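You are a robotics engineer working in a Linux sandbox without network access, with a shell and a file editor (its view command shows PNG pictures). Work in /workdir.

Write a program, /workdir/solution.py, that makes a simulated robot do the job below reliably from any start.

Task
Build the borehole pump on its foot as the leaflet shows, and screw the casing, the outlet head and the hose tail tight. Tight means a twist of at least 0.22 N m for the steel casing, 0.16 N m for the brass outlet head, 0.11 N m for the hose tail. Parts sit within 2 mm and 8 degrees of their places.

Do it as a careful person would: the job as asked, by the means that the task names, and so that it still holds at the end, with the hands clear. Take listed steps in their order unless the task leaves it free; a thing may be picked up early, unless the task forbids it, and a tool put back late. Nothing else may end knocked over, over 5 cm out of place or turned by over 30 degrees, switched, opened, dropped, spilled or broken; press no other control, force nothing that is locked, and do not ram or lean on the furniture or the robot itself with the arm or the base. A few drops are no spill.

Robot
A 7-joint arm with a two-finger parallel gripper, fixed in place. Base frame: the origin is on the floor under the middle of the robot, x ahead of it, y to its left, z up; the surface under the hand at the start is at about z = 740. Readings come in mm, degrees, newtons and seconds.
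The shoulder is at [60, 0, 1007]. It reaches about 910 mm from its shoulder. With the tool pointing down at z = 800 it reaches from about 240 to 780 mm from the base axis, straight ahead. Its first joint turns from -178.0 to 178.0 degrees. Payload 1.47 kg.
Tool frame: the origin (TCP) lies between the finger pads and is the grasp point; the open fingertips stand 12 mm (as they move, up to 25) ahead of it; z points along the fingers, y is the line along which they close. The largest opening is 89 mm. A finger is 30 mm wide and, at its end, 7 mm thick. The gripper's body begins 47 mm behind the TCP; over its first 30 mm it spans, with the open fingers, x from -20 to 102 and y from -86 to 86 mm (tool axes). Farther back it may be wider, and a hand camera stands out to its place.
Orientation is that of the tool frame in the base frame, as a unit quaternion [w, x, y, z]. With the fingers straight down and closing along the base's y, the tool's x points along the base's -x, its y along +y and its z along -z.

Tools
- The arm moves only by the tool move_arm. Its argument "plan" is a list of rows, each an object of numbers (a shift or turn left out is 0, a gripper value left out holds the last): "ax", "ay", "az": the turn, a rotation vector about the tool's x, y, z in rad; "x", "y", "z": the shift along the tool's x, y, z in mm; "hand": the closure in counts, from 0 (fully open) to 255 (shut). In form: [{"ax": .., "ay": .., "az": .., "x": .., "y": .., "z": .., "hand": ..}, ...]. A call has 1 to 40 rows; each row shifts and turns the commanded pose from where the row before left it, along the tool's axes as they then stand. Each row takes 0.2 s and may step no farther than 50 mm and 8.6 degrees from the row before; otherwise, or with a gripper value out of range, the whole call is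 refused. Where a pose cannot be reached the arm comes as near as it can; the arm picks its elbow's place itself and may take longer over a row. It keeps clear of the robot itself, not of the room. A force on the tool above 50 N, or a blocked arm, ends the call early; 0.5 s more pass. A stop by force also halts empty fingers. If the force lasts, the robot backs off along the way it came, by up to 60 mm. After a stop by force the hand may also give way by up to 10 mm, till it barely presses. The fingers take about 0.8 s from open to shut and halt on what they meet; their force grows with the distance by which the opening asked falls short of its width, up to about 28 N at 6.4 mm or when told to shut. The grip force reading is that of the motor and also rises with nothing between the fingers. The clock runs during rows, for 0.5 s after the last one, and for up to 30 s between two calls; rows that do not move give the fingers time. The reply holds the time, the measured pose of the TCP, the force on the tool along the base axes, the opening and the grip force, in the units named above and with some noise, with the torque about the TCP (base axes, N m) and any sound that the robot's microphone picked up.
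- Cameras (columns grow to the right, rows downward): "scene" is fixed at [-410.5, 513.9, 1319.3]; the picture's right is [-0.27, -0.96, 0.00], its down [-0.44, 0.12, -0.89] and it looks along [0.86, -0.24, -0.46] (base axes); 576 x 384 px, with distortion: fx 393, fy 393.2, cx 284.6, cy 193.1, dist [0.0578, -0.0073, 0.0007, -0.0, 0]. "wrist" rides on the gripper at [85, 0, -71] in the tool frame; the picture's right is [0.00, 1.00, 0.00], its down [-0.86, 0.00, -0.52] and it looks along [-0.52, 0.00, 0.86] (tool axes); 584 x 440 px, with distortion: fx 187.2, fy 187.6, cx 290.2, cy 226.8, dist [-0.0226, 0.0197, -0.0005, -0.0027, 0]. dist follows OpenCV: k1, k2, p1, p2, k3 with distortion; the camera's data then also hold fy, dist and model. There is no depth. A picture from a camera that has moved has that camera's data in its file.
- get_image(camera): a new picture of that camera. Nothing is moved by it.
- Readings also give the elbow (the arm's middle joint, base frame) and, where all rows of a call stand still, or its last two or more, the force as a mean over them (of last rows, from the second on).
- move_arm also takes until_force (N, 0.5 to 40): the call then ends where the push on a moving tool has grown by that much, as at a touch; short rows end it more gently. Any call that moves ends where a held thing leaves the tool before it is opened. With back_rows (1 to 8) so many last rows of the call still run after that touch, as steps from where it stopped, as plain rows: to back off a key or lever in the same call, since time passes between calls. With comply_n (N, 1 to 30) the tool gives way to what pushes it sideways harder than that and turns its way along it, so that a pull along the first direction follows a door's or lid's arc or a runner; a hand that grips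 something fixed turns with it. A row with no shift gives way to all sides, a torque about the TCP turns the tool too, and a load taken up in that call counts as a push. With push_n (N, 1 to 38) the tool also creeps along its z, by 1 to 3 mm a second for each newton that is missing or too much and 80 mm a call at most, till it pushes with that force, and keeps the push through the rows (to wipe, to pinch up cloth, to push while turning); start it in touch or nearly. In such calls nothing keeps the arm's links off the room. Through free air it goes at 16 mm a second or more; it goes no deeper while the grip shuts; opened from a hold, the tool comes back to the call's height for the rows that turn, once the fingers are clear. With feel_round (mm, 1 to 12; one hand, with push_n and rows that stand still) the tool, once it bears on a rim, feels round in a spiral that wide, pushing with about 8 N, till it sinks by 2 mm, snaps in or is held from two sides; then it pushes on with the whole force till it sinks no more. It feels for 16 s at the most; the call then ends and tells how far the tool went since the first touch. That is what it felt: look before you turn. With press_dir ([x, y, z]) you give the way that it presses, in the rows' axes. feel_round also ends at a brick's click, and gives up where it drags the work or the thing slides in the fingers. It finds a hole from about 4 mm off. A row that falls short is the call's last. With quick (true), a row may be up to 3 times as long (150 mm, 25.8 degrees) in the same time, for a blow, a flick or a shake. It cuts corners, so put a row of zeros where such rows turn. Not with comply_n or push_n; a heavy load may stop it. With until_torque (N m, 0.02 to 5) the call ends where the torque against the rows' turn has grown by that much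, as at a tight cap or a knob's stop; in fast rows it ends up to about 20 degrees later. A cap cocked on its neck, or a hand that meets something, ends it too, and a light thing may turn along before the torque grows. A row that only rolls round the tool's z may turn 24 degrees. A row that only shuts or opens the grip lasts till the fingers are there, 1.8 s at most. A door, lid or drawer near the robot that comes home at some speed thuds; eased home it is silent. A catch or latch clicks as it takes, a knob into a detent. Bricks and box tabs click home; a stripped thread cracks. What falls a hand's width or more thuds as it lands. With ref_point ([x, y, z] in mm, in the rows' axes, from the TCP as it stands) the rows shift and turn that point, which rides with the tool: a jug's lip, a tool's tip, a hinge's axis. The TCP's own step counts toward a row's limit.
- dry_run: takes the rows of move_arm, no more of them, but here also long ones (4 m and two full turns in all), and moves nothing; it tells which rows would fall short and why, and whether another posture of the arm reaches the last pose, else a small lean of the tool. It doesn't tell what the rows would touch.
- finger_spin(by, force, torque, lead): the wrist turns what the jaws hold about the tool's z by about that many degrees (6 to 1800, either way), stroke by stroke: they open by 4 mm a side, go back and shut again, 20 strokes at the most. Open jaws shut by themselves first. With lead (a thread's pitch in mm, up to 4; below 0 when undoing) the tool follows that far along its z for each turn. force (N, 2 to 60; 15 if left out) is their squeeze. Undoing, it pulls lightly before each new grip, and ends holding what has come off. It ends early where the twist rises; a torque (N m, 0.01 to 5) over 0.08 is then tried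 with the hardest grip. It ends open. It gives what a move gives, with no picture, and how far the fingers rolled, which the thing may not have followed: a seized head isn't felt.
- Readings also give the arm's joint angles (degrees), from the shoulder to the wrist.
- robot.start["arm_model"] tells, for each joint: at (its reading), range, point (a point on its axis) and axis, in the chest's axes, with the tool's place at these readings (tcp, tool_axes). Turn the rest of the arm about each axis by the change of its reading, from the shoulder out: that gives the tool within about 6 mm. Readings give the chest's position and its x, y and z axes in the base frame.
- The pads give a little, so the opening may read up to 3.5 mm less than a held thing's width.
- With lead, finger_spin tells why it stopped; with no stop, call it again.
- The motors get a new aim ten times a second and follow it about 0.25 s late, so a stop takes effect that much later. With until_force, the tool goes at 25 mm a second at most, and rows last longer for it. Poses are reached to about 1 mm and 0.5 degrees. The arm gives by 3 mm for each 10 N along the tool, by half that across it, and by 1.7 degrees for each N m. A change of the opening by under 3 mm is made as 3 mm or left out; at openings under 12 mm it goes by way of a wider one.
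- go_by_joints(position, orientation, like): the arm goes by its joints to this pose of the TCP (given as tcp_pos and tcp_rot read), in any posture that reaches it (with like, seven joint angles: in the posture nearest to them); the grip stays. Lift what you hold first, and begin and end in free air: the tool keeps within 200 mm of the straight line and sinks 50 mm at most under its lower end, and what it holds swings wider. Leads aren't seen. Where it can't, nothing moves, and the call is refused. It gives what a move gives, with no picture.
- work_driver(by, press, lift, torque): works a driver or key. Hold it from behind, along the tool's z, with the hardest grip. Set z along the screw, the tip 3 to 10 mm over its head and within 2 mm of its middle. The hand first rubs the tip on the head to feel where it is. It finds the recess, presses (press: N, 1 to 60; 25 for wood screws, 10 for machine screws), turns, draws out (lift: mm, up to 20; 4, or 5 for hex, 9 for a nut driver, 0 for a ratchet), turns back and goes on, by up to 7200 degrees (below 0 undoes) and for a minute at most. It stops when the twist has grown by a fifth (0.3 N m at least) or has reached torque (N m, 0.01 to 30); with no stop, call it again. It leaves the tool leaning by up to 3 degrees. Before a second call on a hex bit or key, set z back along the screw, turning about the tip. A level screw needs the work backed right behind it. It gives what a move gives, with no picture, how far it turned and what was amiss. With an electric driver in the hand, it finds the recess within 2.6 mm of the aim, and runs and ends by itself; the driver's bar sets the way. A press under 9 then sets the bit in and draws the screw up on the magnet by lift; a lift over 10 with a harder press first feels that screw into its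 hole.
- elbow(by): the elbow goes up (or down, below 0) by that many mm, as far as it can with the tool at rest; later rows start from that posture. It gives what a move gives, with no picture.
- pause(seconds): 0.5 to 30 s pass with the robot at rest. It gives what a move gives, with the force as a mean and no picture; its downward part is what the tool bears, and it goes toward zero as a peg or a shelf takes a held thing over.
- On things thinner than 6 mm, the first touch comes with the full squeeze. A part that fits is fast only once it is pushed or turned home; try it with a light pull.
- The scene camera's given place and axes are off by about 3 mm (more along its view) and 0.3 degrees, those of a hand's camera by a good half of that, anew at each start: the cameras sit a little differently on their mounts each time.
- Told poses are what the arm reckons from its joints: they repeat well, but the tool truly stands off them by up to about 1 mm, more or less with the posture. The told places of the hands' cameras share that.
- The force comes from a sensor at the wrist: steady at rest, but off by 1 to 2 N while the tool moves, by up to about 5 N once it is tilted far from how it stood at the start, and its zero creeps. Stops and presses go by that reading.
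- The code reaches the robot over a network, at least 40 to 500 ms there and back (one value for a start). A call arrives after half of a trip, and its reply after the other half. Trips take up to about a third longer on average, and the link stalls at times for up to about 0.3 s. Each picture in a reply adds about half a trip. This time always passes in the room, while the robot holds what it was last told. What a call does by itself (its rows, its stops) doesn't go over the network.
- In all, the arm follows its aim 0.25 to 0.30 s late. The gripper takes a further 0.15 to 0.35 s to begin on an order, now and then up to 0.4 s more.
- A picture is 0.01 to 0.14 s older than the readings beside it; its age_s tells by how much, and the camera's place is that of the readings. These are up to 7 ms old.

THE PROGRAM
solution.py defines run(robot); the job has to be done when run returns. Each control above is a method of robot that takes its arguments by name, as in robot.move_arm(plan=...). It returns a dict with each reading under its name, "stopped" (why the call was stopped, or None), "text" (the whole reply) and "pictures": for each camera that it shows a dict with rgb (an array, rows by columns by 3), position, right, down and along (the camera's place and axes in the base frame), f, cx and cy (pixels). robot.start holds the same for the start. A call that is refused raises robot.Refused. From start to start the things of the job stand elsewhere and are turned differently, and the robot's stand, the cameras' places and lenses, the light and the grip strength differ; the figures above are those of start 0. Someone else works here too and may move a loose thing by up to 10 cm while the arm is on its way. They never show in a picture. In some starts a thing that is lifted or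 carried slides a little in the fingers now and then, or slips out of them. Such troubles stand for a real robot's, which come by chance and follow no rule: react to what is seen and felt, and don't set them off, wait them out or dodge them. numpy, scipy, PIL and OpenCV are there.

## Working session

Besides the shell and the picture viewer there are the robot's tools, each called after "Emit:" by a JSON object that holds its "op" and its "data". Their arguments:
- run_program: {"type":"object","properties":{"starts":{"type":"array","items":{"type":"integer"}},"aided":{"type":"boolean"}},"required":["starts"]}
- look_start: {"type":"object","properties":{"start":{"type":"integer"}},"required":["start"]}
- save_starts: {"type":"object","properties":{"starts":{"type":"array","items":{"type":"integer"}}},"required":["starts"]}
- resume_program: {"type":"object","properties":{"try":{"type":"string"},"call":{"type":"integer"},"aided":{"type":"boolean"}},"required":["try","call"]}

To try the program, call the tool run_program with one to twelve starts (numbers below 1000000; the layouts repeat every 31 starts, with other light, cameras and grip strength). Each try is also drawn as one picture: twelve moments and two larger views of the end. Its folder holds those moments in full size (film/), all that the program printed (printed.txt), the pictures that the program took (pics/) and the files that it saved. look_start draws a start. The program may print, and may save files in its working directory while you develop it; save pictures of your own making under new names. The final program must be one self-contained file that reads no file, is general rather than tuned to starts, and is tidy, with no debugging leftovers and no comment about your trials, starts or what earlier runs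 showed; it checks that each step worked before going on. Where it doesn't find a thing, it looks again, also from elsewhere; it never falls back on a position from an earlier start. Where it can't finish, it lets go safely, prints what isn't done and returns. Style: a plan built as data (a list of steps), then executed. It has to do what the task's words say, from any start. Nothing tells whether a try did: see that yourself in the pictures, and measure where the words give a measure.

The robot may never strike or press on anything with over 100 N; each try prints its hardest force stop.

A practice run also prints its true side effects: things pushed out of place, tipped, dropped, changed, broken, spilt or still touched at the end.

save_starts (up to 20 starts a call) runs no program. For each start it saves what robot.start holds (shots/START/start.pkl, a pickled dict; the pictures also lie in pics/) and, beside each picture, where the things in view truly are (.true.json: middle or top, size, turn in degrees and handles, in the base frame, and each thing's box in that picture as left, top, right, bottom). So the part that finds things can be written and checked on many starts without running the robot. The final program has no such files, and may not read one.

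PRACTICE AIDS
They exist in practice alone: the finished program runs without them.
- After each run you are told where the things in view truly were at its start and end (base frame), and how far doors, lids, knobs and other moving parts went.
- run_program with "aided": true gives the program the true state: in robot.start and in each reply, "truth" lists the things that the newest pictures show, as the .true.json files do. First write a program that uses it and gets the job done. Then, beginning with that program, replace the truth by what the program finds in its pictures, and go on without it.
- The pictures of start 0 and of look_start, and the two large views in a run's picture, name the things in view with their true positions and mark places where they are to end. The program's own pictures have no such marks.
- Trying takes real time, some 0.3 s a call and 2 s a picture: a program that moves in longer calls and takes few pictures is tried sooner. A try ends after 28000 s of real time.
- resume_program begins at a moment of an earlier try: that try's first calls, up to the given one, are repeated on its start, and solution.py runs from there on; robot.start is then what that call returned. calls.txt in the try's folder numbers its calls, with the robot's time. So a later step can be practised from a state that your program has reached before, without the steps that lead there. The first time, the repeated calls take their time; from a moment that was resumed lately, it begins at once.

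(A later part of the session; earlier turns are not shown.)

```bash
cd /workdir && ls && wc -l src/*.py && cat dev/build.sh && cat dev/sum.sh && cat dev/trace.py
```

```text
dev
pics
runs
shots
solution.py
src
start0
tmp
  213 src/a_geometry.py
  160 src/b_parts.py
  349 src/c_vision.py
  204 src/d_bench.py
  200 src/e_plan.py
  149 src/f_arm.py
  432 src/g_job.py
 1707 total
#!/bin/sh
# usage: build.sh [extra dev files appended]
cd /workdir && cat src/*.py "$@" > solution.py && python -c "import ast;ast.parse(open('solution.py').read())" && wc -l solution.py
#!/bin/sh
# short account of a run: everything but the routine lines
grep "choose\|examine\|STOP\|!\|survey\|> fit\|SOUND\|REFUSED\|> recover\|take_off" runs/$1/log.txt | grep -v "choose.* t0/.* >None" | sed 's/  */ /g' | cut -c1-${2:-190}


# ---- development trace
import pickle as _pickle, time as _time, json as _json
_truths = open('truth.jsonl', 'a', buffering=1)
_log = open('log.txt', 'a', buffering=1)
np.set_printoptions(precision=1, suppress=True, linewidth=200)
_calls = [0]; _full = open('full.txt', 'a', buffering=1)
def _s(x):
    if isinstance(x, Part): return '%s%s t%.0f/%.0f' % (x.kind.name.split()[-1], x.centre, x.tilt, bearing(x.axis))
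    if isinstance(x, Pose): return 'P%s y%.0f l%.1f r%.0f' % (x.at, x.yaw, x.lean, x.roll)
    if isinstance(x, Pick): return '%s %s >%s' % (_s(x.part), _s(x.pose), x.lean_after)
    if isinstance(x, Step): return '%s@%s' % (x.kind.name, x.seat)
    if isinstance(x, Kind): return x.name
    if isinstance(x, Grip): return 'G%s l%.1f' % (x.centre, x.lean)
    if isinstance(x, (float, np.floating)): return '%.2f' % x
    if isinstance(x, (tuple, list)): return '(' + ', '.join(map(_s, x)) + ')'
    if isinstance(x, (View, Job, Arm)) or callable(x): return '.'
    return str(x)
def _trace(owner, name, extra=lambda *a: '', pre=False):
    f = getattr(owner, name) if owner else globals()[name]
    def g(*a, **k):
        if pre: _log.write('%d > %s %s\n' % (_calls[0], name, _s([x for x in a if not isinstance(x, (Job, Arm))])))
        try: r = f(*a, **k)
        except Exception as e:
            _log.write('%d   ! %s: %r\n' % (_calls[0], name, e)); raise
        if not pre: _log.write('%d   %s%s -> %s %s\n' % (_calls[0], name, _s([x for x in a if not isinstance(x, (Job, Arm, View))]), _s(r), extra(*a)))
        return r
    setattr(owner, name, g) if owner else globals().__setitem__(name, g)
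def _near(job, p, d=30):
    return [(t['name'][-8:], t['centre'], t.get('yaw'), t.get('tilt')) for t in job.arm.robot.truth if np.linalg.norm(np.array(t['centre']) - p) < d]
def _save(job):
    _pickle.dump(dict(foot=job.bench.foot, facing=job.bench.facing, mount=job.arm.mount, top=np.packbits(job.bench.top), fixed=job.bench.fixed.astype(np.int16),
                      leaflet=job.bench.leaflet, parts=[(p.kind.name, p.centre, p.axis) for p in job.bench.parts]), open('bench%d.pkl' % _calls[0], 'wb'))
    return '%d parts %s' % (len(job.bench.parts), _s([p for p in job.bench.parts if not p.stands]))
for _n in ('fit', 'set_aside', 'recover', 'take_off', 'screw', 'carry'): _trace(Job, _n, pre=True)
_trace(Job, 'find_foot', lambda j: '%s %.2f %s' % (j.bench.foot, j.bench.facing, j.arm.mount))
_trace(Job, 'survey', _save)
for _n in ('choose', 'gauge'): _trace(Job, _n)
_trace(Job, 'examine', lambda j, p: _near(j, p.centre, 35))
_trace(Job, 'close_on', lambda j, *a: 'o%.1f %s j%s' % (j.arm.opening, _s(j.grip), np.int32(j.arm.reading['joint angles'])))
_trace(Job, 'look_in_hand', lambda j: '%s j%s %s' % (_s(j.grip), np.int32(j.arm.reading['joint angles']), _near(j, j.grip.held(j.arm.pose).centre)))
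for _n in ('lower', 'feel_down'): _trace(Arm, _n, lambda a, *r: 'd%s F%s' % (a.measured.at - a.pose.at, a.reading['force']))
for _n in ('spin', 'meets_twist'): _trace(Arm, _n, lambda a, *r: '%s T%s %s' % ([a.reading.get(k) for k in ('fingers rolled', 'strokes', 'stopped')], a.reading['wrist_torque'], _s(a.pose)))
_fit = fit_rims
def fit_rims(view, part, *a, **k):
    r = _fit(view, part, *a, **k)
    if part.kind.name != 'disc': _log.write('%d   rims %s moved %s share %.2f tilt %.1f\n' % (_calls[0], _s(part), r[0].centre - part.centre, r[1], r[0].tilt))
    return r
_trace(None, 'hex_corner')
_fl = Bench._find_leaflet
def _find_leaflet(self, views):
    _fl(self, views); e = self.leaflet[[0, 3]]; print('leaflet', (e.mean(0) + 98 * heading(bearing(e[1] - e[0]) - 90))[:2].round())
Bench._find_leaflet = _find_leaflet
import traceback as _tb
_persist = persist
def persist(name, action):
    def traced(again):
        try: action(again=again)
        except Trouble: raise
        except Exception: print(_tb.format_exc()); raise
    return _persist(name, traced)
class _Robot:
    def __init__(self, robot):
        self._r, self.start, self.Refused, self.truth = robot, dict(robot.start), robot.Refused, []
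        if len(self.start.get('pictures') or {}) < 2:
            print('resumed', 'arm_model' in self.start)
            self.start['pictures'] = {c: robot.get_image(camera=c)['pictures'][c] for c in ('scene', 'wrist')}
    def __getattr__(self, name):
        def f(**k):
            _calls[0] += 1
            try: r = getattr(self._r, name)(**k)
            except self.Refused as e:
                _log.write('%d   REFUSED %s %s: %s\n' % (_calls[0], name, k if name != 'move_arm' else '', e)); raise
            _full.write('%d %s %s\n' % (_calls[0], name, ' | '.join(l for l in r['text'].split('\n') if not l.startswith(('chest', 'elbow', 'joints allow', 'stops so', 'tcp_rot')))[:700]))
            self.truth = r.get('truth') or self.truth
            if name == 'get_image' and r.get('truth'): _truths.write(_json.dumps([_calls[0], r['opening'] if 'opening' in r else None, [[t['name'], t['centre'], t.get('yaw'), t.get('tilt')] for t in r['truth']]]) + '\n')
            if r.get('stopped') and 'as much as' not in r['stopped']: _log.write('%d   STOP %s %s\n' % (_calls[0], name, r['stopped']))
            for key in r:
                if 'sound' in key or 'hear' in key: _log.write('%d   SOUND %s\n' % (_calls[0], r[key]))
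            return r
        return f
_run = run
def run(robot):
    t = _time.time(); _run(_Robot(robot)); print('calls', _calls[0], 'real %.0f s' % (_time.time() - t))
```

```bash
cd /workdir && cat src/a_geometry.py src/b_parts.py
```

```text
"""Builds the borehole pump on its foot and screws the casing, outlet head and hose tail tight.

Lengths are in mm and angles in degrees, in the base frame unless a name says otherwise.
"""
from dataclasses import dataclass, replace
from functools import lru_cache, partial
from itertools import islice

import cv2
import numpy as np
from scipy import ndimage
from scipy.optimize import least_squares
from scipy.spatial.transform import Rotation

TABLE = 740.0
UP = np.array([0.0, 0.0, 1.0])
SHOULDER = np.array([60.0, 0.0, 0.0])
CAMERA = np.array([85.0, 0.0, -71.0])   # the wrist camera in the tool frame
WRIST = np.array([0.0, 0.0, -250.0])    # the wrist's middle in the tool frame
LEAN = 33.0   # at this lean the camera looks straight down


class Trouble(Exception):
    """A step did not work out; the message says what was seen or felt."""


# ---------------------------------------------------------------- geometry

def wrap(angle, period=360.0):
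    return (angle + period / 2) % period - period / 2


def heading(angle):
    return np.array([np.cos(np.radians(angle)), np.sin(np.radians(angle)), 0.0])


def bearing(vector):
    return float(np.degrees(np.arctan2(vector[1], vector[0])))


def turn(rotation_vector):
    return cv2.Rodrigues(np.radians(np.asarray(rotation_vector, float)))[0]


def apart(a, b):
    """Distance seen from above."""
    return float(np.hypot(a[0] - b[0], a[1] - b[1]))


def at_height(point, z):
    return np.array([point[0], point[1], z], float)


def grid(*axes):
    return np.stack(np.meshgrid(*axes, indexing="ij"), -1).astype(float)


def circle(step):
    return np.array([heading(angle) for angle in range(0, 360, step)])


CIRCLE, FINE_CIRCLE = circle(15), circle(5)


def fingertip(opening):
    """How far the fingertips stand ahead of the TCP; they swing on 55 mm links."""
    return float(np.sqrt(55 ** 2 - (opening / 2 - 9) ** 2) - 30)


def hand_pieces(opening):
    """The hand as convex pieces in the tool frame, each given by two rectangles; the pads come first."""
    half, tip = opening / 2, fingertip(opening)
    fingers = [(((-15, 15), (half, half + 7), tip), ((-15, 15), (half, half + 13), tip - 42)),
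               (((-9, 9), (half + 6, half + 14), tip - 27), ((-14, 14), (half, half + 20), tip - 42)),
               (((-14, 14), (half, half + 20), tip - 42), ((-14, 14), (half / 2, half + 34), -47)),
               (((-14, 14), (0, half + 34), -47), ((-14, 14), (0, half + 42), -77))]
    body = [(((-24, 29), (-50, 50), -47), ((-37, 37), (-50, 50), -75)),
            (((-37, 37), (-50, 50), -75), ((-45, 45), (-50, 50), -170)),
            (((-57, -36), (-17, 17), -79), ((-57, -36), (-17, 17), -114)),
            (((72, 98), (-13, 13), -55), ((68, 102), (-13, 13), -95)),
            (((35, 85), (-10, 10), -85), ((35, 60), (-10, 10), -125))]

    def corners(piece, side=1):
        return np.array([[[(x, side * y, z) for y in ys] for x in xs] for xs, ys, z in piece], float)

    return [corners(piece, side) for piece in fingers for side in (1, -1)] + [corners(piece) for piece in body]


@lru_cache(None)
def hand_points(opening):
    """Points all over the hand in the tool frame: those of the pads, and those of the rest."""
    def skin(corners, spacing):
        counts = [int(np.linalg.norm(np.diff(corners, axis=axis), axis=3).max() / spacing) + 2 for axis in range(3)]
        shares = grid(*(np.linspace(0, 1, count) for count in counts)).reshape(-1, 3)
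        shares = shares[(shares % 1 == 0).any(axis=1)]
        return np.einsum("ni,nj,nk,ijkx->nx", *np.stack([1 - shares.T, shares.T], -1), corners)

    pieces = hand_pieces(opening)
    return np.vstack([skin(piece, 5) for piece in pieces[:2]]), np.vstack([skin(piece, 11) for piece in pieces[2:]])


@dataclass(frozen=True, eq=False)
class Pose:
    """A tool pose.

    yaw is the direction of the camera's side, and lean swings the fingers towards that side.
    In all planned poses bank is 0, so that the fingers close level.
    """
    at: np.ndarray
    yaw: float
    lean: float
    bank: float = 0.0

    @staticmethod
    def placing(tool_point, point, *angles):
        """The pose that brings a point of the tool frame to a point in the room."""
        return Pose(point - Pose(point, *angles).axes @ tool_point, *angles)

    @property
    def axes(self):
        return turn([0, 0, self.yaw]) @ turn([0, -self.lean, 0]) @ turn([self.bank + 180, 0, 0])

    @property
    def roll(self):
        """The yaw against the way in which the arm reaches out."""
        return wrap(self.yaw - bearing(self.to_room(WRIST) - SHOULDER))

    @property
    def in_plane(self):
        return abs(self.roll) < 1

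    def to_room(self, tool_points):
        return self.at + tool_points @ self.axes.T

    def shifted(self, by):
        return replace(self, at=self.at + by)

    def raised(self, by):
        return self.shifted(by * UP)

    def at_height(self, z):
        return replace(self, at=at_height(self.at, z))

    def way_to(self, goal, step=40.0, swing=7.5):
        """Poses up to goal. The wrist curves round the shoulder and never winds past its stop."""
        a, b = self.to_room(WRIST) - SHOULDER, goal.to_room(WRIST) - SHOULDER
        sweep = wrap(bearing(b) - bearing(a))
        first = np.array([np.hypot(*a[:2]), bearing(a), a[2], self.yaw, self.lean, self.bank])
        last = np.array([np.hypot(*b[:2]), bearing(a) + sweep, b[2],
                         self.yaw + sweep + goal.roll - self.roll, goal.lean, goal.bank])
        count = int(np.linalg.norm((last - first)[3:]) / swing) + 1
        while True:
            way = [Pose.placing(WRIST, SHOULDER + out * heading(towards) + z * UP, *angles)
                   for out, towards, z, *angles in np.linspace(first, last, count + 1)]
            longest = np.linalg.norm(np.diff([pose.at for pose in way], axis=0), axis=1).max()
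            if longest <= step:
                return way[1:]
            count = int(count * longest / step) + 1


class Kinematics:
    """The arm's chain, used to judge reach and where the links are."""

    def __init__(self, start):
        model, chest = start["arm_model"], np.array(start["chest position"])
        self.zero, self.limits = np.array(model["at"]), np.array(model["range"])
        self.points, self.tcp = model["point"] + chest, model["tcp"] + chest
        self.axes = np.array([axis / np.linalg.norm(axis) for axis in np.array(model["axis"])])
        self.tool = Rotation.from_matrix(np.transpose(model["tool_axes"])).as_matrix()

    def forward(self, joints):
        rotation, shift, points, axes = np.eye(3), np.zeros(3), [], []
        for point, axis, angle in zip(self.points, self.axes, joints - self.zero):
            points.append(rotation @ point + shift)
            axes.append(rotation @ axis)
            step = turn(axis * angle)
            shift = shift + rotation @ (point - step @ point)
            rotation = rotation @ step
        return rotation @ self.tcp + shift, rotation @ self.tool, np.array(points), np.array(axes)

    def solve(self, pose):
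        """Joint angles for the pose with the elbow up, or None if it is out of reach."""
        axes = pose.axes
        joints = np.array([wrap(pose.yaw - pose.roll), 20, 0, 90, 0, 90, -pose.roll])
        for _ in range(25):
            tcp, tool, points, joint_axes = self.forward(joints)
            error = np.r_[pose.at - tcp, 200 * cv2.Rodrigues(axes @ tool.T)[0].ravel(), -200 * np.radians(joints[2])]
            if np.abs(error).max() < 0.7:
                return joints
            jacobian = np.vstack([np.cross(joint_axes, tcp - points).T, 200 * joint_axes.T, 200 * np.eye(7)[2]])
            step = np.linalg.solve(jacobian.T @ jacobian + 30 * np.eye(7), jacobian.T @ error)
            joints = np.clip(joints + np.degrees(step) / max(1, np.abs(step).max() / 0.5),
                             self.limits[:, 0] + 6, self.limits[:, 1] - 6)
        return None

    def link_points(self, pose, slack=0):
        """Points under the forearm and wrist, or None unless the arm can move freely about the pose.

        slack lets the joints go that much nearer to their limits. A straight wrist can only follow
        moves in the arm's own plane.
        """
        joints = self.solve(pose) if apart(pose.to_room(WRIST), SHOULDER) > 230 - slack else None
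        if joints is None or np.any(np.abs(joints - (0, 0, 0, 103, 0, 0, 0))[[0, 3, 4, 6]] > np.add((98, 65, 160, 160), slack)):
            return None
        if joints[5] < 16 - slack and not pose.in_plane:
            return None
        _, _, points, axes = self.forward(joints)
        bow = points[4] - 45 * axes[5]
        spine = np.vstack([np.linspace(points[4] - 300 * axes[4], points[4], 16), np.linspace(bow - 100 * axes[4], bow, 5),
                           np.linspace(points[4], pose.to_room(WRIST), 4),
                           pose.to_room(np.linspace(WRIST, (0, 0, -175), 4))])
        ball = np.vstack([CIRCLE[::2], 0.7 * (CIRCLE[::3] - UP), -UP])
        return (spine[:, None] + 52 * ball).reshape(-1, 3)


# ---------------------------------------------------------------- the parts and the plan

@dataclass(frozen=True)
class Mark:
    """Tells a part's like ends apart: its colour on one circle against that on another, each as (radius, height)."""
    circle: tuple
    against: tuple
    upright: float       # the ratio when the part is upright
    upside_down: float
    spokes: int = 0      # if given, a pattern of so many spokes is measured on the first circle


@dataclass(frozen=True)
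class Kind:
    """A part's shape about its axis and how it is handled. Heights count from its lower end."""
    name: str
    colour: str
    outline: tuple          # corners of the outer shape as (radius, height)
    rims: tuple             # circles that show from above, the surest first: (radius, height, the side its colour is on)
    under: tuple            # the same when it is upside down
    mark: Mark = None
    bore: float = 0.0       # radius of the hole right through it
    stem: bool = False      # its lowest section is bare steel
    hold: float = 0.0       # where the fingertips cross its axis for fitting
    leans: tuple = (45, 33)   # the tool's leans for fitting; the shaft has to pass between palm and camera
    probe: float = 0.0      # the opening at which the fingertips can press on its top
    rests: tuple = (0, 90, 180)   # tilts at which it can lie on the bench

    @property
    def height(self):
        return self.outline[-1][1]

    @property
    def radius(self):
        return max(r for r, _ in self.outline)

    @property
    def waist(self):
        """The height of the middle of its widest section."""
        return float(np.mean([z for r, z in self.outline if r == self.radius]))

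    @property
    def drum(self):
        """Whether its outline is the same either way up."""
        return all(r > self.radius - 3 for r, _ in self.outline)

    def width_at(self, height):
        return 2 * np.interp(height, *np.transpose(self.outline)[::-1])


INSIDE, EITHER, OUTSIDE = 1, 0, -1
SCREEN = Kind("intake screen", "blue", ((30, 0), (30, 22)),
              rims=((30, 22, INSIDE), (28, 0, OUTSIDE)), under=(),
              bore=28, hold=13, leans=(37.3,), probe=52, rests=(0, 90))
IMPELLER = Kind("impeller", "cream", ((19.4, 0), (19.4, 11)),
                rims=((19.4, 11, INSIDE), (5.5, 11, OUTSIDE)), under=((19.4, 0, INSIDE),),
                mark=Mark((7.8, 11), (13, 11), 1.0, 0.6), bore=5.5, hold=4.8, leans=(45, 37), probe=20)
DIFFUSER = Kind("diffuser", "black", ((24.5, 0), (24.5, 19), (21.7, 22)),
                rims=((24.5, 19, INSIDE, 0), (7.3, 22, EITHER)), under=((6.7, 19.5, OUTSIDE), (23.5, 0, INSIDE, 19)),
                mark=Mark((16, 21), (16, 21), 0.05, 0.012, spokes=9), bore=7.3, hold=7, leans=(45, 37), probe=22)
GUIDE = Kind("shaft guide", "green", ((24.5, 0), (24.5, 30)),
             rims=((24.5, 29, INSIDE),), under=((24.5, 0, INSIDE),),
             mark=Mark((16, 30), (22, 30), 0.6, 1.0), bore=4.5, hold=12, probe=22)
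POPPET = Kind("poppet", "red", ((3.5, 0), (3.5, 13), (20, 13), (20, 16.5), (6.5, 17), (6.5, 30)),
              rims=((20, 16, INSIDE),), under=((20, 13, INSIDE),),
              mark=Mark((1.5, 28), (13, 16), 1.0, 0.1), stem=True, hold=22, rests=(0, 36, 135, 180))
CASING = Kind("casing", "steel", ((27.5, 0), (27.5, 144)),
              rims=((25, 144, INSIDE), (25, 0, EITHER)), under=((25, 0, INSIDE), (25, 144, EITHER)),
              bore=25, hold=114, probe=46)
HEAD = Kind("outlet head", "brass", ((24.5, 0), (24.5, 5), (27.5, 5), (27.5, 18), (13, 28), (13, 35.5)),
            rims=((27.5, 18, INSIDE),), under=((27.5, 5, INSIDE),),
            bore=8, hold=9, probe=16, rests=(0, 90, 132, 180))
TAIL = Kind("hose tail", "steel", ((8, 0), (8, 9), (12, 9), (12, 20), (6.7, 20), (6.7, 46)),
            rims=((4.2, 46, INSIDE), (6.4, 46, OUTSIDE), (11.4, 20, OUTSIDE)),
            under=((4.2, 0, INSIDE), (8, 0, OUTSIDE), (11.4, 9, OUTSIDE)), bore=4, hold=27, rests=(0, 95, 180))


@dataclass(frozen=True)
class Step:
    """One picture of the leaflet: a part, and the height over the bench at which its lower end is to sit."""
    kind: Kind
    seat: float
    twist: float = 0.0      # in N m, for a part that is screwed on
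    wrench: float = 0.0     # how far up the part the fingertips reach to screw it

    @property
    def landing(self):
        """Where its lower end comes to rest before it is screwed on."""
        return self.seat + (THREAD if self.twist else 0)


PLAN = [
    Step(SCREEN, 29),
    *(step for stage in range(5) for step in (Step(IMPELLER, 67 + 19 * stage), Step(DIFFUSER, 64 + 19 * stage))),
    Step(GUIDE, 159),
    Step(POPPET, 176),
    Step(CASING, 52, twist=0.22, wrench=107),
    Step(HEAD, 190.5, twist=0.16, wrench=7),
    Step(TAIL, 217, twist=0.11, wrench=11),
]
PITCH, THREAD = 1.5, 4.5   # of all three threads: the pitch, and the length that is screwed in
SHAFT_TIP, HEX_TOP = 172.0, 155.0
FOOT_TOP, FULL_HEIGHT = 67.0, 226.0   # the height of the pump's body before the first step and before the last


@dataclass(frozen=True, eq=False)
class Part:
    """A part in the room: the middle of its axis, and the direction of its upper end."""
    kind: Kind
    centre: np.ndarray
    axis: np.ndarray

    @staticmethod
    def resting(kind, place, tilt=0.0, towards=0.0):
        sin, cos = np.sin(np.radians(tilt)), np.cos(np.radians(tilt))
        rise = max(r * abs(sin) - (z - kind.height / 2) * cos for r, z in kind.outline)
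        return Part(kind, at_height(place, TABLE + rise), sin * heading(towards) + cos * UP)

    @property
    def tilt(self):
        return float(np.degrees(np.arctan2(np.hypot(*self.axis[:2]), self.axis[2])))

    @property
    def lowest(self):
        return float(self.rings(self.kind.outline)[..., 2].min())

    @property
    def on_end(self):
        return abs(self.axis[2]) > 0.99

    @property
    def stands(self):
        return self.on_end and self.lowest < TABLE + 2

    @property
    def rims(self):
        return self.kind.rims if self.axis[2] > 0 else self.kind.under

    def at(self, height):
        return self.centre + (height - self.kind.height / 2) * self.axis

    def rings(self, corners, directions=CIRCLE):
        """Points round the axis for each (radius, height)."""
        spokes = directions @ turn(self.tilt * heading(bearing(self.axis) + 90)).T
        corners = np.asarray(corners, float).reshape(len(corners), -1, 2)
        return self.at(corners[..., 1:]) + corners[..., :1] * spokes

    def surface(self, spacing=2.0, directions=FINE_CIRCLE):
        """Points all over the outer shape."""
        outline = np.array([(0, 0), *self.kind.outline, (0, self.kind.height)], float)
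        corners = [np.linspace(a, b, int(np.linalg.norm(b - a) / spacing) + 2) for a, b in zip(outline, outline[1:])]
        return self.rings(np.vstack(corners), directions).reshape(-1, 3)

    def touches(self, points, margin):
        heights = (points - self.at(0)) @ self.axis
        radii = np.linalg.norm(np.cross(points - self.centre, self.axis), axis=1)
        return bool(np.any((np.abs(heights - self.kind.height / 2) < self.kind.height / 2 + margin)
                           & (radii < self.kind.width_at(heights) / 2 + margin)))
```

```bash
cd /workdir && cat src/g_job.py
```

```text
# ---------------------------------------------------------------- the job

# where the camera goes to survey the bench, as (u, v, which way its side of the hand points)
SURVEY = ((-60, 200, 1), (30, 0, 1), (-60, -200, 1), (-60, 110, -1), (40, -100, -1), (-80, -260, -1), (60, -380, -1))
ROLL = 50.0      # the hand works this far to either side of the arm's plane, where the wrist is well bent
PLAY = 1.8       # a part that is felt within this of its height is in its place
ATTEMPTS = 6


class Job:
    def __init__(self, robot):
        self.arm = Arm(robot)
        self.todo = list(PLAN)
        self.bench = None
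        self.grip = None   # the part in the hand
        self.corner = 0.0  # for an impeller in the hand: where a corner of its bore points, against the hand's yaw
        self.zero = 0.0    # how much too high everything on the pump feels
        self.surveys = 0   # each new survey looks from other places
        self.tried = []    # the poses at which parts were to be taken, so that a second try differs from the first

    def relief(self, parts=None, built=None):
        bench = self.bench
        return Relief(bench, self.arm.kinematics, bench.parts if parts is None else parts,
                      bench.built if built is None else built)

    # ------------------------------------------------------------ looking

    def look_down(self, place, height, yaw):
        """A picture from that height over place, or from as near there as the arm may go."""
        pose = self.arm.within_reach(Pose.placing(CAMERA, at_height(place, TABLE + height), yaw, LEAN))
        if pose.at[2] < CRUISE and self.bench:
            pose = self.relief().lifted(pose, 89) or self.arm.overhead(pose)
        try:
            self.arm.cruise(pose)
        except Trouble as trouble:
            print(f"Looking from where the arm has got to: {trouble}")
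        return self.arm.look(self.bench.ground) if self.bench else self.arm.look()

    def sightings(self):
        """Likely places of the foot: from the first pictures, then from views across the whole reach."""
        pictures = self.arm.robot.start["pictures"]
        first = [sight_foot(self.arm.view(pictures["wrist"])), sight_foot(View(pictures["scene"]))]
        yield from sorted(first, key=lambda sighting: -sighting[0])
        for direction in (10, 45, -25, 80, -60):
            yield sight_foot(self.look_down(SHOULDER + 520 * heading(direction), 500, direction))

    def find_foot(self):
        for likelihood, place in self.sightings():
            if likelihood < 0.3:
                continue
            try:
                outward = bearing(place - SHOULDER)
                view = self.look_down(place, 400, outward + ROLL)
                foot, facing = measure_foot(view, sight_foot(view)[1])
                views = [self.look_down(foot, 300, outward + roll) for roll in (ROLL, -ROLL)]
                foot, facing, self.arm.mount = calibrate(views, foot, facing)
                self.bench = Bench(foot, facing)
                return
            except Trouble as trouble:
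                print(f"Looking on for the foot: {trouble}")
        raise Trouble("the pump's foot was not found")

    def survey(self):
        """Finds all the parts that are still to be fitted, and looks closer at those that are hard to make out."""
        self.clear_away(89)
        shift = 45 * min(self.surveys, 1) * heading(135 * self.surveys)[:2]
        self.surveys += 1
        views = [self.look_down(self.bench.point(shift + (u, v)), 460, self.bench.facing + 80 * side)
                 for u, v, side in SURVEY]
        self.bench.take_stock(views, [step.kind for step in self.todo])
        for part in list(self.bench.parts):
            if part.kind in (POPPET, TAIL) or not part.stands:
                self.examine(part)

    def examine(self, part):
        """Finds a part anew in close views from four sides."""
        self.clear_away(89)
        outward = bearing(part.centre - SHOULDER)
        tall = 2 * (part.centre[2] - TABLE)
        views = [self.look_down(part.centre - (115 + 0.3 * tall) * heading(outward + side), 185 + tall,
                                outward + np.copysign(ROLL + 15, side))
                 for side in np.copysign(1, self.arm.pose.roll) * np.array([130, 45, -45, -130])]
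        return self.bench.find_again(views, part)

    def look_in_hand(self):
        """Measures how the part sits between the pads."""
        view, pose = self.arm.look(self.bench.ground), self.arm.measured
        part, share = fit_rims(view, self.grip.held(pose), reach=5, rise=2, swing=2 * pose.axes[:, 1])
        grip = Grip.of(part, pose, self.grip.width)
        if share < 0.35 or abs(grip.lean - self.grip.lean) > 10:
            raise Trouble(f"the {part.kind.name} does not sit as it should in the hand")
        self.grip = grip

    # ------------------------------------------------------------ handling

    def clear_away(self, opening):
        """Takes the empty hand up and sets its opening there."""
        self.arm.rise()
        self.arm.set_opening(opening)

    def best_pick(self, parts, picks):
        """The best of the picks for these parts that also has a way out into the open, or None."""
        reliefs = {part: self.relief([other for other in self.bench.parts if other is not part]) for part in parts}
        return best([pick for part in parts for pick in picks(part)],
                    lambda pick: pick.merit(reliefs[pick.part], self.tried),
                    lambda pick: reliefs[pick.part].route(pick.pose, eased(pick.pose, 0), pick.grip))

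    def boxed_in(self):
        """The parts that the hand could no longer get at beside the finished pump."""
        later = self.relief([], FULL_HEIGHT)
        return [part for part in self.bench.parts if apart(part.centre, self.bench.foot) < 160
                and all(pick.merit(later) is None for pick in moving_picks(part))]

    def in_the_way(self, parts):
        """The loose parts that spoil the best grip which there would be on one of these without them."""
        bare = self.relief([])
        pick = best([pick for part in parts for pick in fitting_picks(part) + moving_picks(part) + tight_picks(part)],
                    lambda pick: pick.merit(bare, self.tried))
        if pick is None:
            return []
        self.bench.keep_free = bare.points(pick.pose, pick.opening)
        room = min(bare.room(pick.pose, pick.opening), 8)
        return [other for other in self.bench.parts
                if other is not pick.part and self.relief([other]).room(pick.pose, pick.opening) < room]

    def choose(self, kind):
        """A pick for fitting a part of this kind, or else one that makes that possible."""
        bench, wanted = self.bench, self.bench.of_kind(kind)
        if not wanted:
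            raise Trouble(f"no {kind.name} is in sight")
        free = [part for part in wanted if not bench.burdens(part)]
        burdens = [other for part in wanted for other in bench.burdens(part)]
        boxed_in = self.boxed_in()
        pick = (self.best_pick([part for part in boxed_in if part in free], fitting_picks)
                or self.best_pick(boxed_in, moving_picks) or self.best_pick(free, fitting_picks)
                or self.best_pick(free, moving_picks) or self.best_pick(burdens, moving_picks)
                or self.best_pick(self.in_the_way(free or burdens), moving_picks)
                or self.best_pick(wanted + burdens, tight_picks))
        if pick is None:
            raise Trouble(f"the hand cannot get at the {kind.name}")
        self.tried.append(pick.pose)
        return pick

    def take(self, pick):
        """Takes a part after a last look at it. Returns False if it is not as it was thought to be."""
        self.clear_away(pick.opening)
        self.arm.cruise(pick.pose.raised(HOVER))
        view = self.arm.look(self.bench.ground)
        part = confirm(view, pick.part)
        if part is None:
            if self.examine(pick.part) is None:
                self.survey()
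            return False
        if part.axis @ pick.part.axis < 0.99:
            self.bench.parts[self.bench.parts.index(pick.part)] = part
            return False
        if part.kind is IMPELLER:
            self.corner = hex_corner(view, part) - pick.pose.yaw
        self.close_on(part, pick.pose.shifted(part.centre - pick.part.centre), pick.width)
        self.bench.parts.remove(pick.part)
        return True

    def close_on(self, part, pose, width, tolerance=3.5):
        arm, opening = self.arm, self.arm.opening
        arm.move(pose.at_height(arm.pose.at[2]))
        if arm.lower(pose, force=6) > 1.5:
            raise Trouble(f"the fingers met something on their way down to the {part.kind.name}")
        arm.set_opening(0)
        if arm.opening < 3 or abs(arm.opening - width) > tolerance:
            arm.set_opening(opening)
            raise Trouble(f"the fingers did not close on the {part.kind.name}")
        self.grip = Grip.of(part, arm.pose, arm.opening)

    def carry(self, goal):
        """Takes the part in the hand to goal, low over the bench."""
        way = self.relief().route(self.arm.pose, goal, self.grip)
        if way is None:
            raise Trouble(f"there is no way for the {self.grip.kind.name}")
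        self.arm.move(*way, goal)

    def release(self):
        self.arm.set_opening(self.grip.width + 2 * GAP)
        self.grip = None

    def set_aside(self, lean):
        """Sets the part in the hand down in the open at that lean, and sees how it has come to rest."""
        arm, grip, relief = self.arm, self.grip, self.relief()
        poses = [grip.set_down(place, bearing(place - SHOULDER) + roll, lean)
                 for place in self.bench.free_places() for roll in range(-100, 101, 25)]
        pose = best(poses, lambda pose: relief.merit(pose, grip.width + 2 * GAP, grip, side=arm.pose.roll),
                    lambda pose: relief.route(arm.pose, pose.raised(20), grip))
        if pose is None:
            raise Trouble(f"there is no room to set the {grip.kind.name} down")
        self.carry(pose.raised(20))
        if arm.lower(pose.raised(-6), force=4) > 10:   # too early for the bench: the reading may have wavered
            arm.lower(pose.raised(-6), force=6)
        part = grip.held(arm.pose)
        self.release()
        self.bench.parts.append(part)
        self.examine(part)

    def fetch(self, kind):
        """Ends with a part of this kind in the hand, held for fitting."""
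        for _ in range(12):
            pick = self.choose(kind)
            if self.take(pick):
                if pick.lean_after is None:
                    return
                self.set_aside(pick.lean_after)
        raise Trouble(f"the {kind.name} could not be made ready")

    # ------------------------------------------------------------ at the pump

    def best_yaw(self, pose_at, opening, yaws=None):
        """The yaw at which the hand works best at the pump; pose_at gives the pose for a yaw."""
        relief = self.relief(built=0)
        yaws = bearing(self.bench.foot - SHOULDER) + np.arange(-120, 121, 10) if yaws is None else yaws
        yaw = best(yaws, lambda yaw: relief.merit(pose_at(yaw), opening, side=self.arm.pose.roll))
        if yaw is None:
            raise Trouble("the hand has no room at the pump")
        return yaw

    def insert(self, step):
        """Lowers the part in the hand onto the pump and lets go of it."""
        arm, bench, opening = self.arm, self.bench, self.grip.width + 2 * GAP
        entry = max(SHAFT_TIP, bench.built) + 8 - step.landing

        def landed(yaw):
            return self.grip.upright(bench.foot + step.landing * UP, yaw)

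        def sink():
            """How far over its landing the part stops, and how far beside the pump's axis."""
            short = arm.lower(arm.pose.at_height(landed(yaw).at[2] - 3), force=10) - 3
            return short, apart(self.grip.held(arm.pose).centre, bench.foot)

        keyed = bench.facing - self.corner + np.arange(0, 360, 60) if step.kind is IMPELLER else None
        yaw = self.best_yaw(landed, opening, keyed)
        self.carry(landed(yaw).shifted(entry * UP - 70 * heading(yaw)))
        self.look_in_hand()
        arm.move(landed(yaw).raised(entry))
        short, aside = sink()
        for twist in (4, -4, 8, -8):
            if short < (2 * PLAY if step.kind is IMPELLER else PLAY) or aside > 4:
                break
            if step.kind is IMPELLER and step.landing + short < HEX_TOP + 4:
                arm.move(landed(yaw + twist).raised(short + 2))
            else:
                arm.feel_down(force=10, radius=4)
            short, aside = sink()
        if short > (2 * PLAY if aside < 2 else PLAY):
            arm.pull_up(entry - short)
            raise Trouble(f"the {step.kind.name} stops {short:.0f} mm over its place")
        self.release()

    def gauge(self, step, above=12.0):
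        """The height of the step's part on the pump, as felt on its top; None if it is not there."""
        arm, kind = self.arm, step.kind

        def touching(yaw):
            corner = np.array([-14, 0, fingertip(kind.probe)])
            return Pose.placing(corner, self.bench.foot + (step.seat + kind.height + self.zero) * UP, yaw, 45)

        pose, above = touching(arm.pose.yaw), above + step.landing - step.seat
        if apart(pose.at, arm.pose.at) < 10 and abs(pose.lean - arm.pose.lean) < 20:
            arm.move(arm.pose.at_height(pose.at[2] + above), pose.raised(above))
        else:
            pose = touching(self.best_yaw(touching, kind.probe))
            arm.cruise(pose.raised(above))
        arm.set_opening(kind.probe)
        excess = arm.lower(pose.raised(-6), force=4, gently=above + 6) - 6
        arm.move(arm.pose.raised(8))
        if kind is SCREEN and excess < PLAY:   # its top is flush with the foot's shoulder, so it has to be seen too
            arm.set_opening(89)
            view, screen = arm.look(self.bench.ground), self.bench.on_pump(kind, step.seat)
            if ring_values(view, view.likeness["blue"], screen, 29, 21).mean() < 0.25:
                return None
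        return step.seat + excess if excess > -4 else None

    def feel_foot(self):
        """Touches the bare foot, whose top is shaped like a diffuser's. Later touches are measured from this one."""
        foot = Step(DIFFUSER, FOOT_TOP - DIFFUSER.height)
        height = self.gauge(foot)
        if height is not None and height < foot.seat + 4:
            self.zero = height - foot.seat

    def check(self, step):
        """The height of the step's part, which has to be felt between its landing and its seat."""
        height = self.gauge(step)
        if height is None:
            raise Trouble(f"the {step.kind.name} is not on the pump")
        if not step.seat - PLAY < height < step.landing + PLAY:
            raise Trouble(f"the {step.kind.name} is felt {height - step.seat:+.1f} mm from its place")
        return height

    def set_wrench(self, step, height):
        """Puts the open fingers straight down round a threaded part whose lower end is at that height."""
        width = step.kind.width_at(step.wrench)

        def round_it(yaw):
            return Pose.placing(fingertip(width) * UP, self.bench.foot + (height + step.wrench) * UP, yaw, 0)

        pose = round_it(bearing(self.bench.foot - SHOULDER))
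        self.clear_away(width + 2 * GAP)
        self.arm.cruise(pose.raised(step.kind.height - step.wrench + 10))
        if self.arm.lower(pose, force=6) > 1.5:
            raise Trouble(f"the fingers do not pass round the {step.kind.name}")
        return width

    def tighten(self, step, height):
        """Screws a part down from that height. Tells whether it then bears its twist."""
        arm, width = self.arm, self.set_wrench(step, height)
        tight = arm.spin(360 * max(height - step.seat + 1.5, 1) / PITCH, 1.36 * step.twist)
        if tight:
            arm.set_opening(0)
            tight = arm.meets_twist(1.15 * step.twist)
        arm.set_opening(width + 2 * GAP)
        return tight

    def screw(self, step, height):
        """Screws a part home. If it twice fails to end tight in its place, it is undone and set aside."""
        for _ in range(2):
            tight, height = self.tighten(step, height), self.gauge(step)
            if height is None:
                raise Trouble(f"the {step.kind.name} is not on the pump")
            if tight and abs(height - step.seat) < PLAY:
                return
        width = self.set_wrench(step, height)
        self.arm.spin(-360 * (THREAD + 1.5) / PITCH, torque=0.6)
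        self.arm.set_opening(width + 2 * GAP)
        self.take_off(step.kind, self.gauge(step) or step.landing)
        raise Trouble(f"the {step.kind.name} did not become tight in its place")

    def take_off(self, kind, height):
        """Takes a part that is stuck with its lower end at about that height off the pump and sets it aside."""
        part, width = self.bench.on_pump(kind, height), kind.width_at(kind.hold)
        opening = min(2 * kind.radius + 4 * GAP, 89)

        def holding(yaw):
            return Pose.placing(fitting_point(width), part.at(kind.hold), yaw, kind.leans[0])

        pose = holding(self.best_yaw(holding, opening))
        self.clear_away(opening)
        self.arm.cruise(pose.raised(HOVER))
        self.close_on(part, pose, width, tolerance=opening)
        try:
            self.arm.pull_up(max(SHAFT_TIP, self.bench.built, height) + 10 - height)
        except Trouble:
            self.release()
            raise
        self.set_aside(kind.leans[0])

    def recover(self, step):
        """Empties the hand and finds out where the part is. Returns its height if it sits on the pump."""
        if self.let_go():
            return None
        self.clear_away(step.kind.probe)
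        height = self.gauge(step, above=max(SHAFT_TIP, self.bench.built) + 12 - step.landing)
        if height is None:
            self.survey()
        elif step.seat - PLAY < height < step.landing + PLAY:
            return height
        else:
            self.take_off(step.kind, height)
        return None

    def let_go(self):
        """Sets down what the hand still holds, and tells whether there was anything."""
        holding = bool(self.grip) and self.arm.opening > self.grip.width / 3
        if holding:
            self.arm.move(self.arm.pose.raised(20))
            self.set_aside(float(np.clip(self.grip.lean, LEANS[0], LEANS[-1])))
        self.grip = None
        return holding

    # ------------------------------------------------------------ the plan

    def prepare(self, again):
        """Finds the foot and the parts."""
        if again:
            self.clear_away(89)
        if self.bench is None:
            self.find_foot()
        self.survey()
        self.feel_foot()

    def fit(self, step, again):
        """Does one step of the plan; after a mishap it first finds out how things stand."""
        height = self.recover(step) if again else None
        if height is None:
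            self.fetch(step.kind)
            self.insert(step)
            height = self.check(step)
        if step.twist:
            self.screw(step, height)
        self.bench.add_to_pump(step)
        self.todo.remove(step)

    def finish(self, again):
        """Leaves the hand empty and clear of the work. A part that cannot be set aside is put straight down."""
        if again and self.grip:
            self.arm.lower(self.arm.pose.raised(TABLE - self.grip.held(self.arm.pose).lowest), force=6)
            self.release()
        self.let_go()
        self.clear_away(89)


def persist(name, action):
    """Starts an action over after each mishap. Tells whether it came to its end."""
    for attempt in range(ATTEMPTS):
        try:
            action(again=attempt > 0)
            return True
        except Exception as mishap:
            print(f"Trouble {name}: {mishap}")
    return False


def run(robot):
    job = Job(robot)
    actions = [("getting ready", job.prepare),
               *((f"fitting the {step.kind.name}", partial(job.fit, step)) for step in PLAN)]
    for name, action in actions:
        if not persist(name, action):
            break
    if not persist("clearing the hand", job.finish):
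        print("The hand could not be cleared.")
    if job.todo:
        print(f"Not fitted: {', '.join(step.kind.name for step in job.todo)}.")
    else:
        print("The pump is built, and its three threads are tight.")
```

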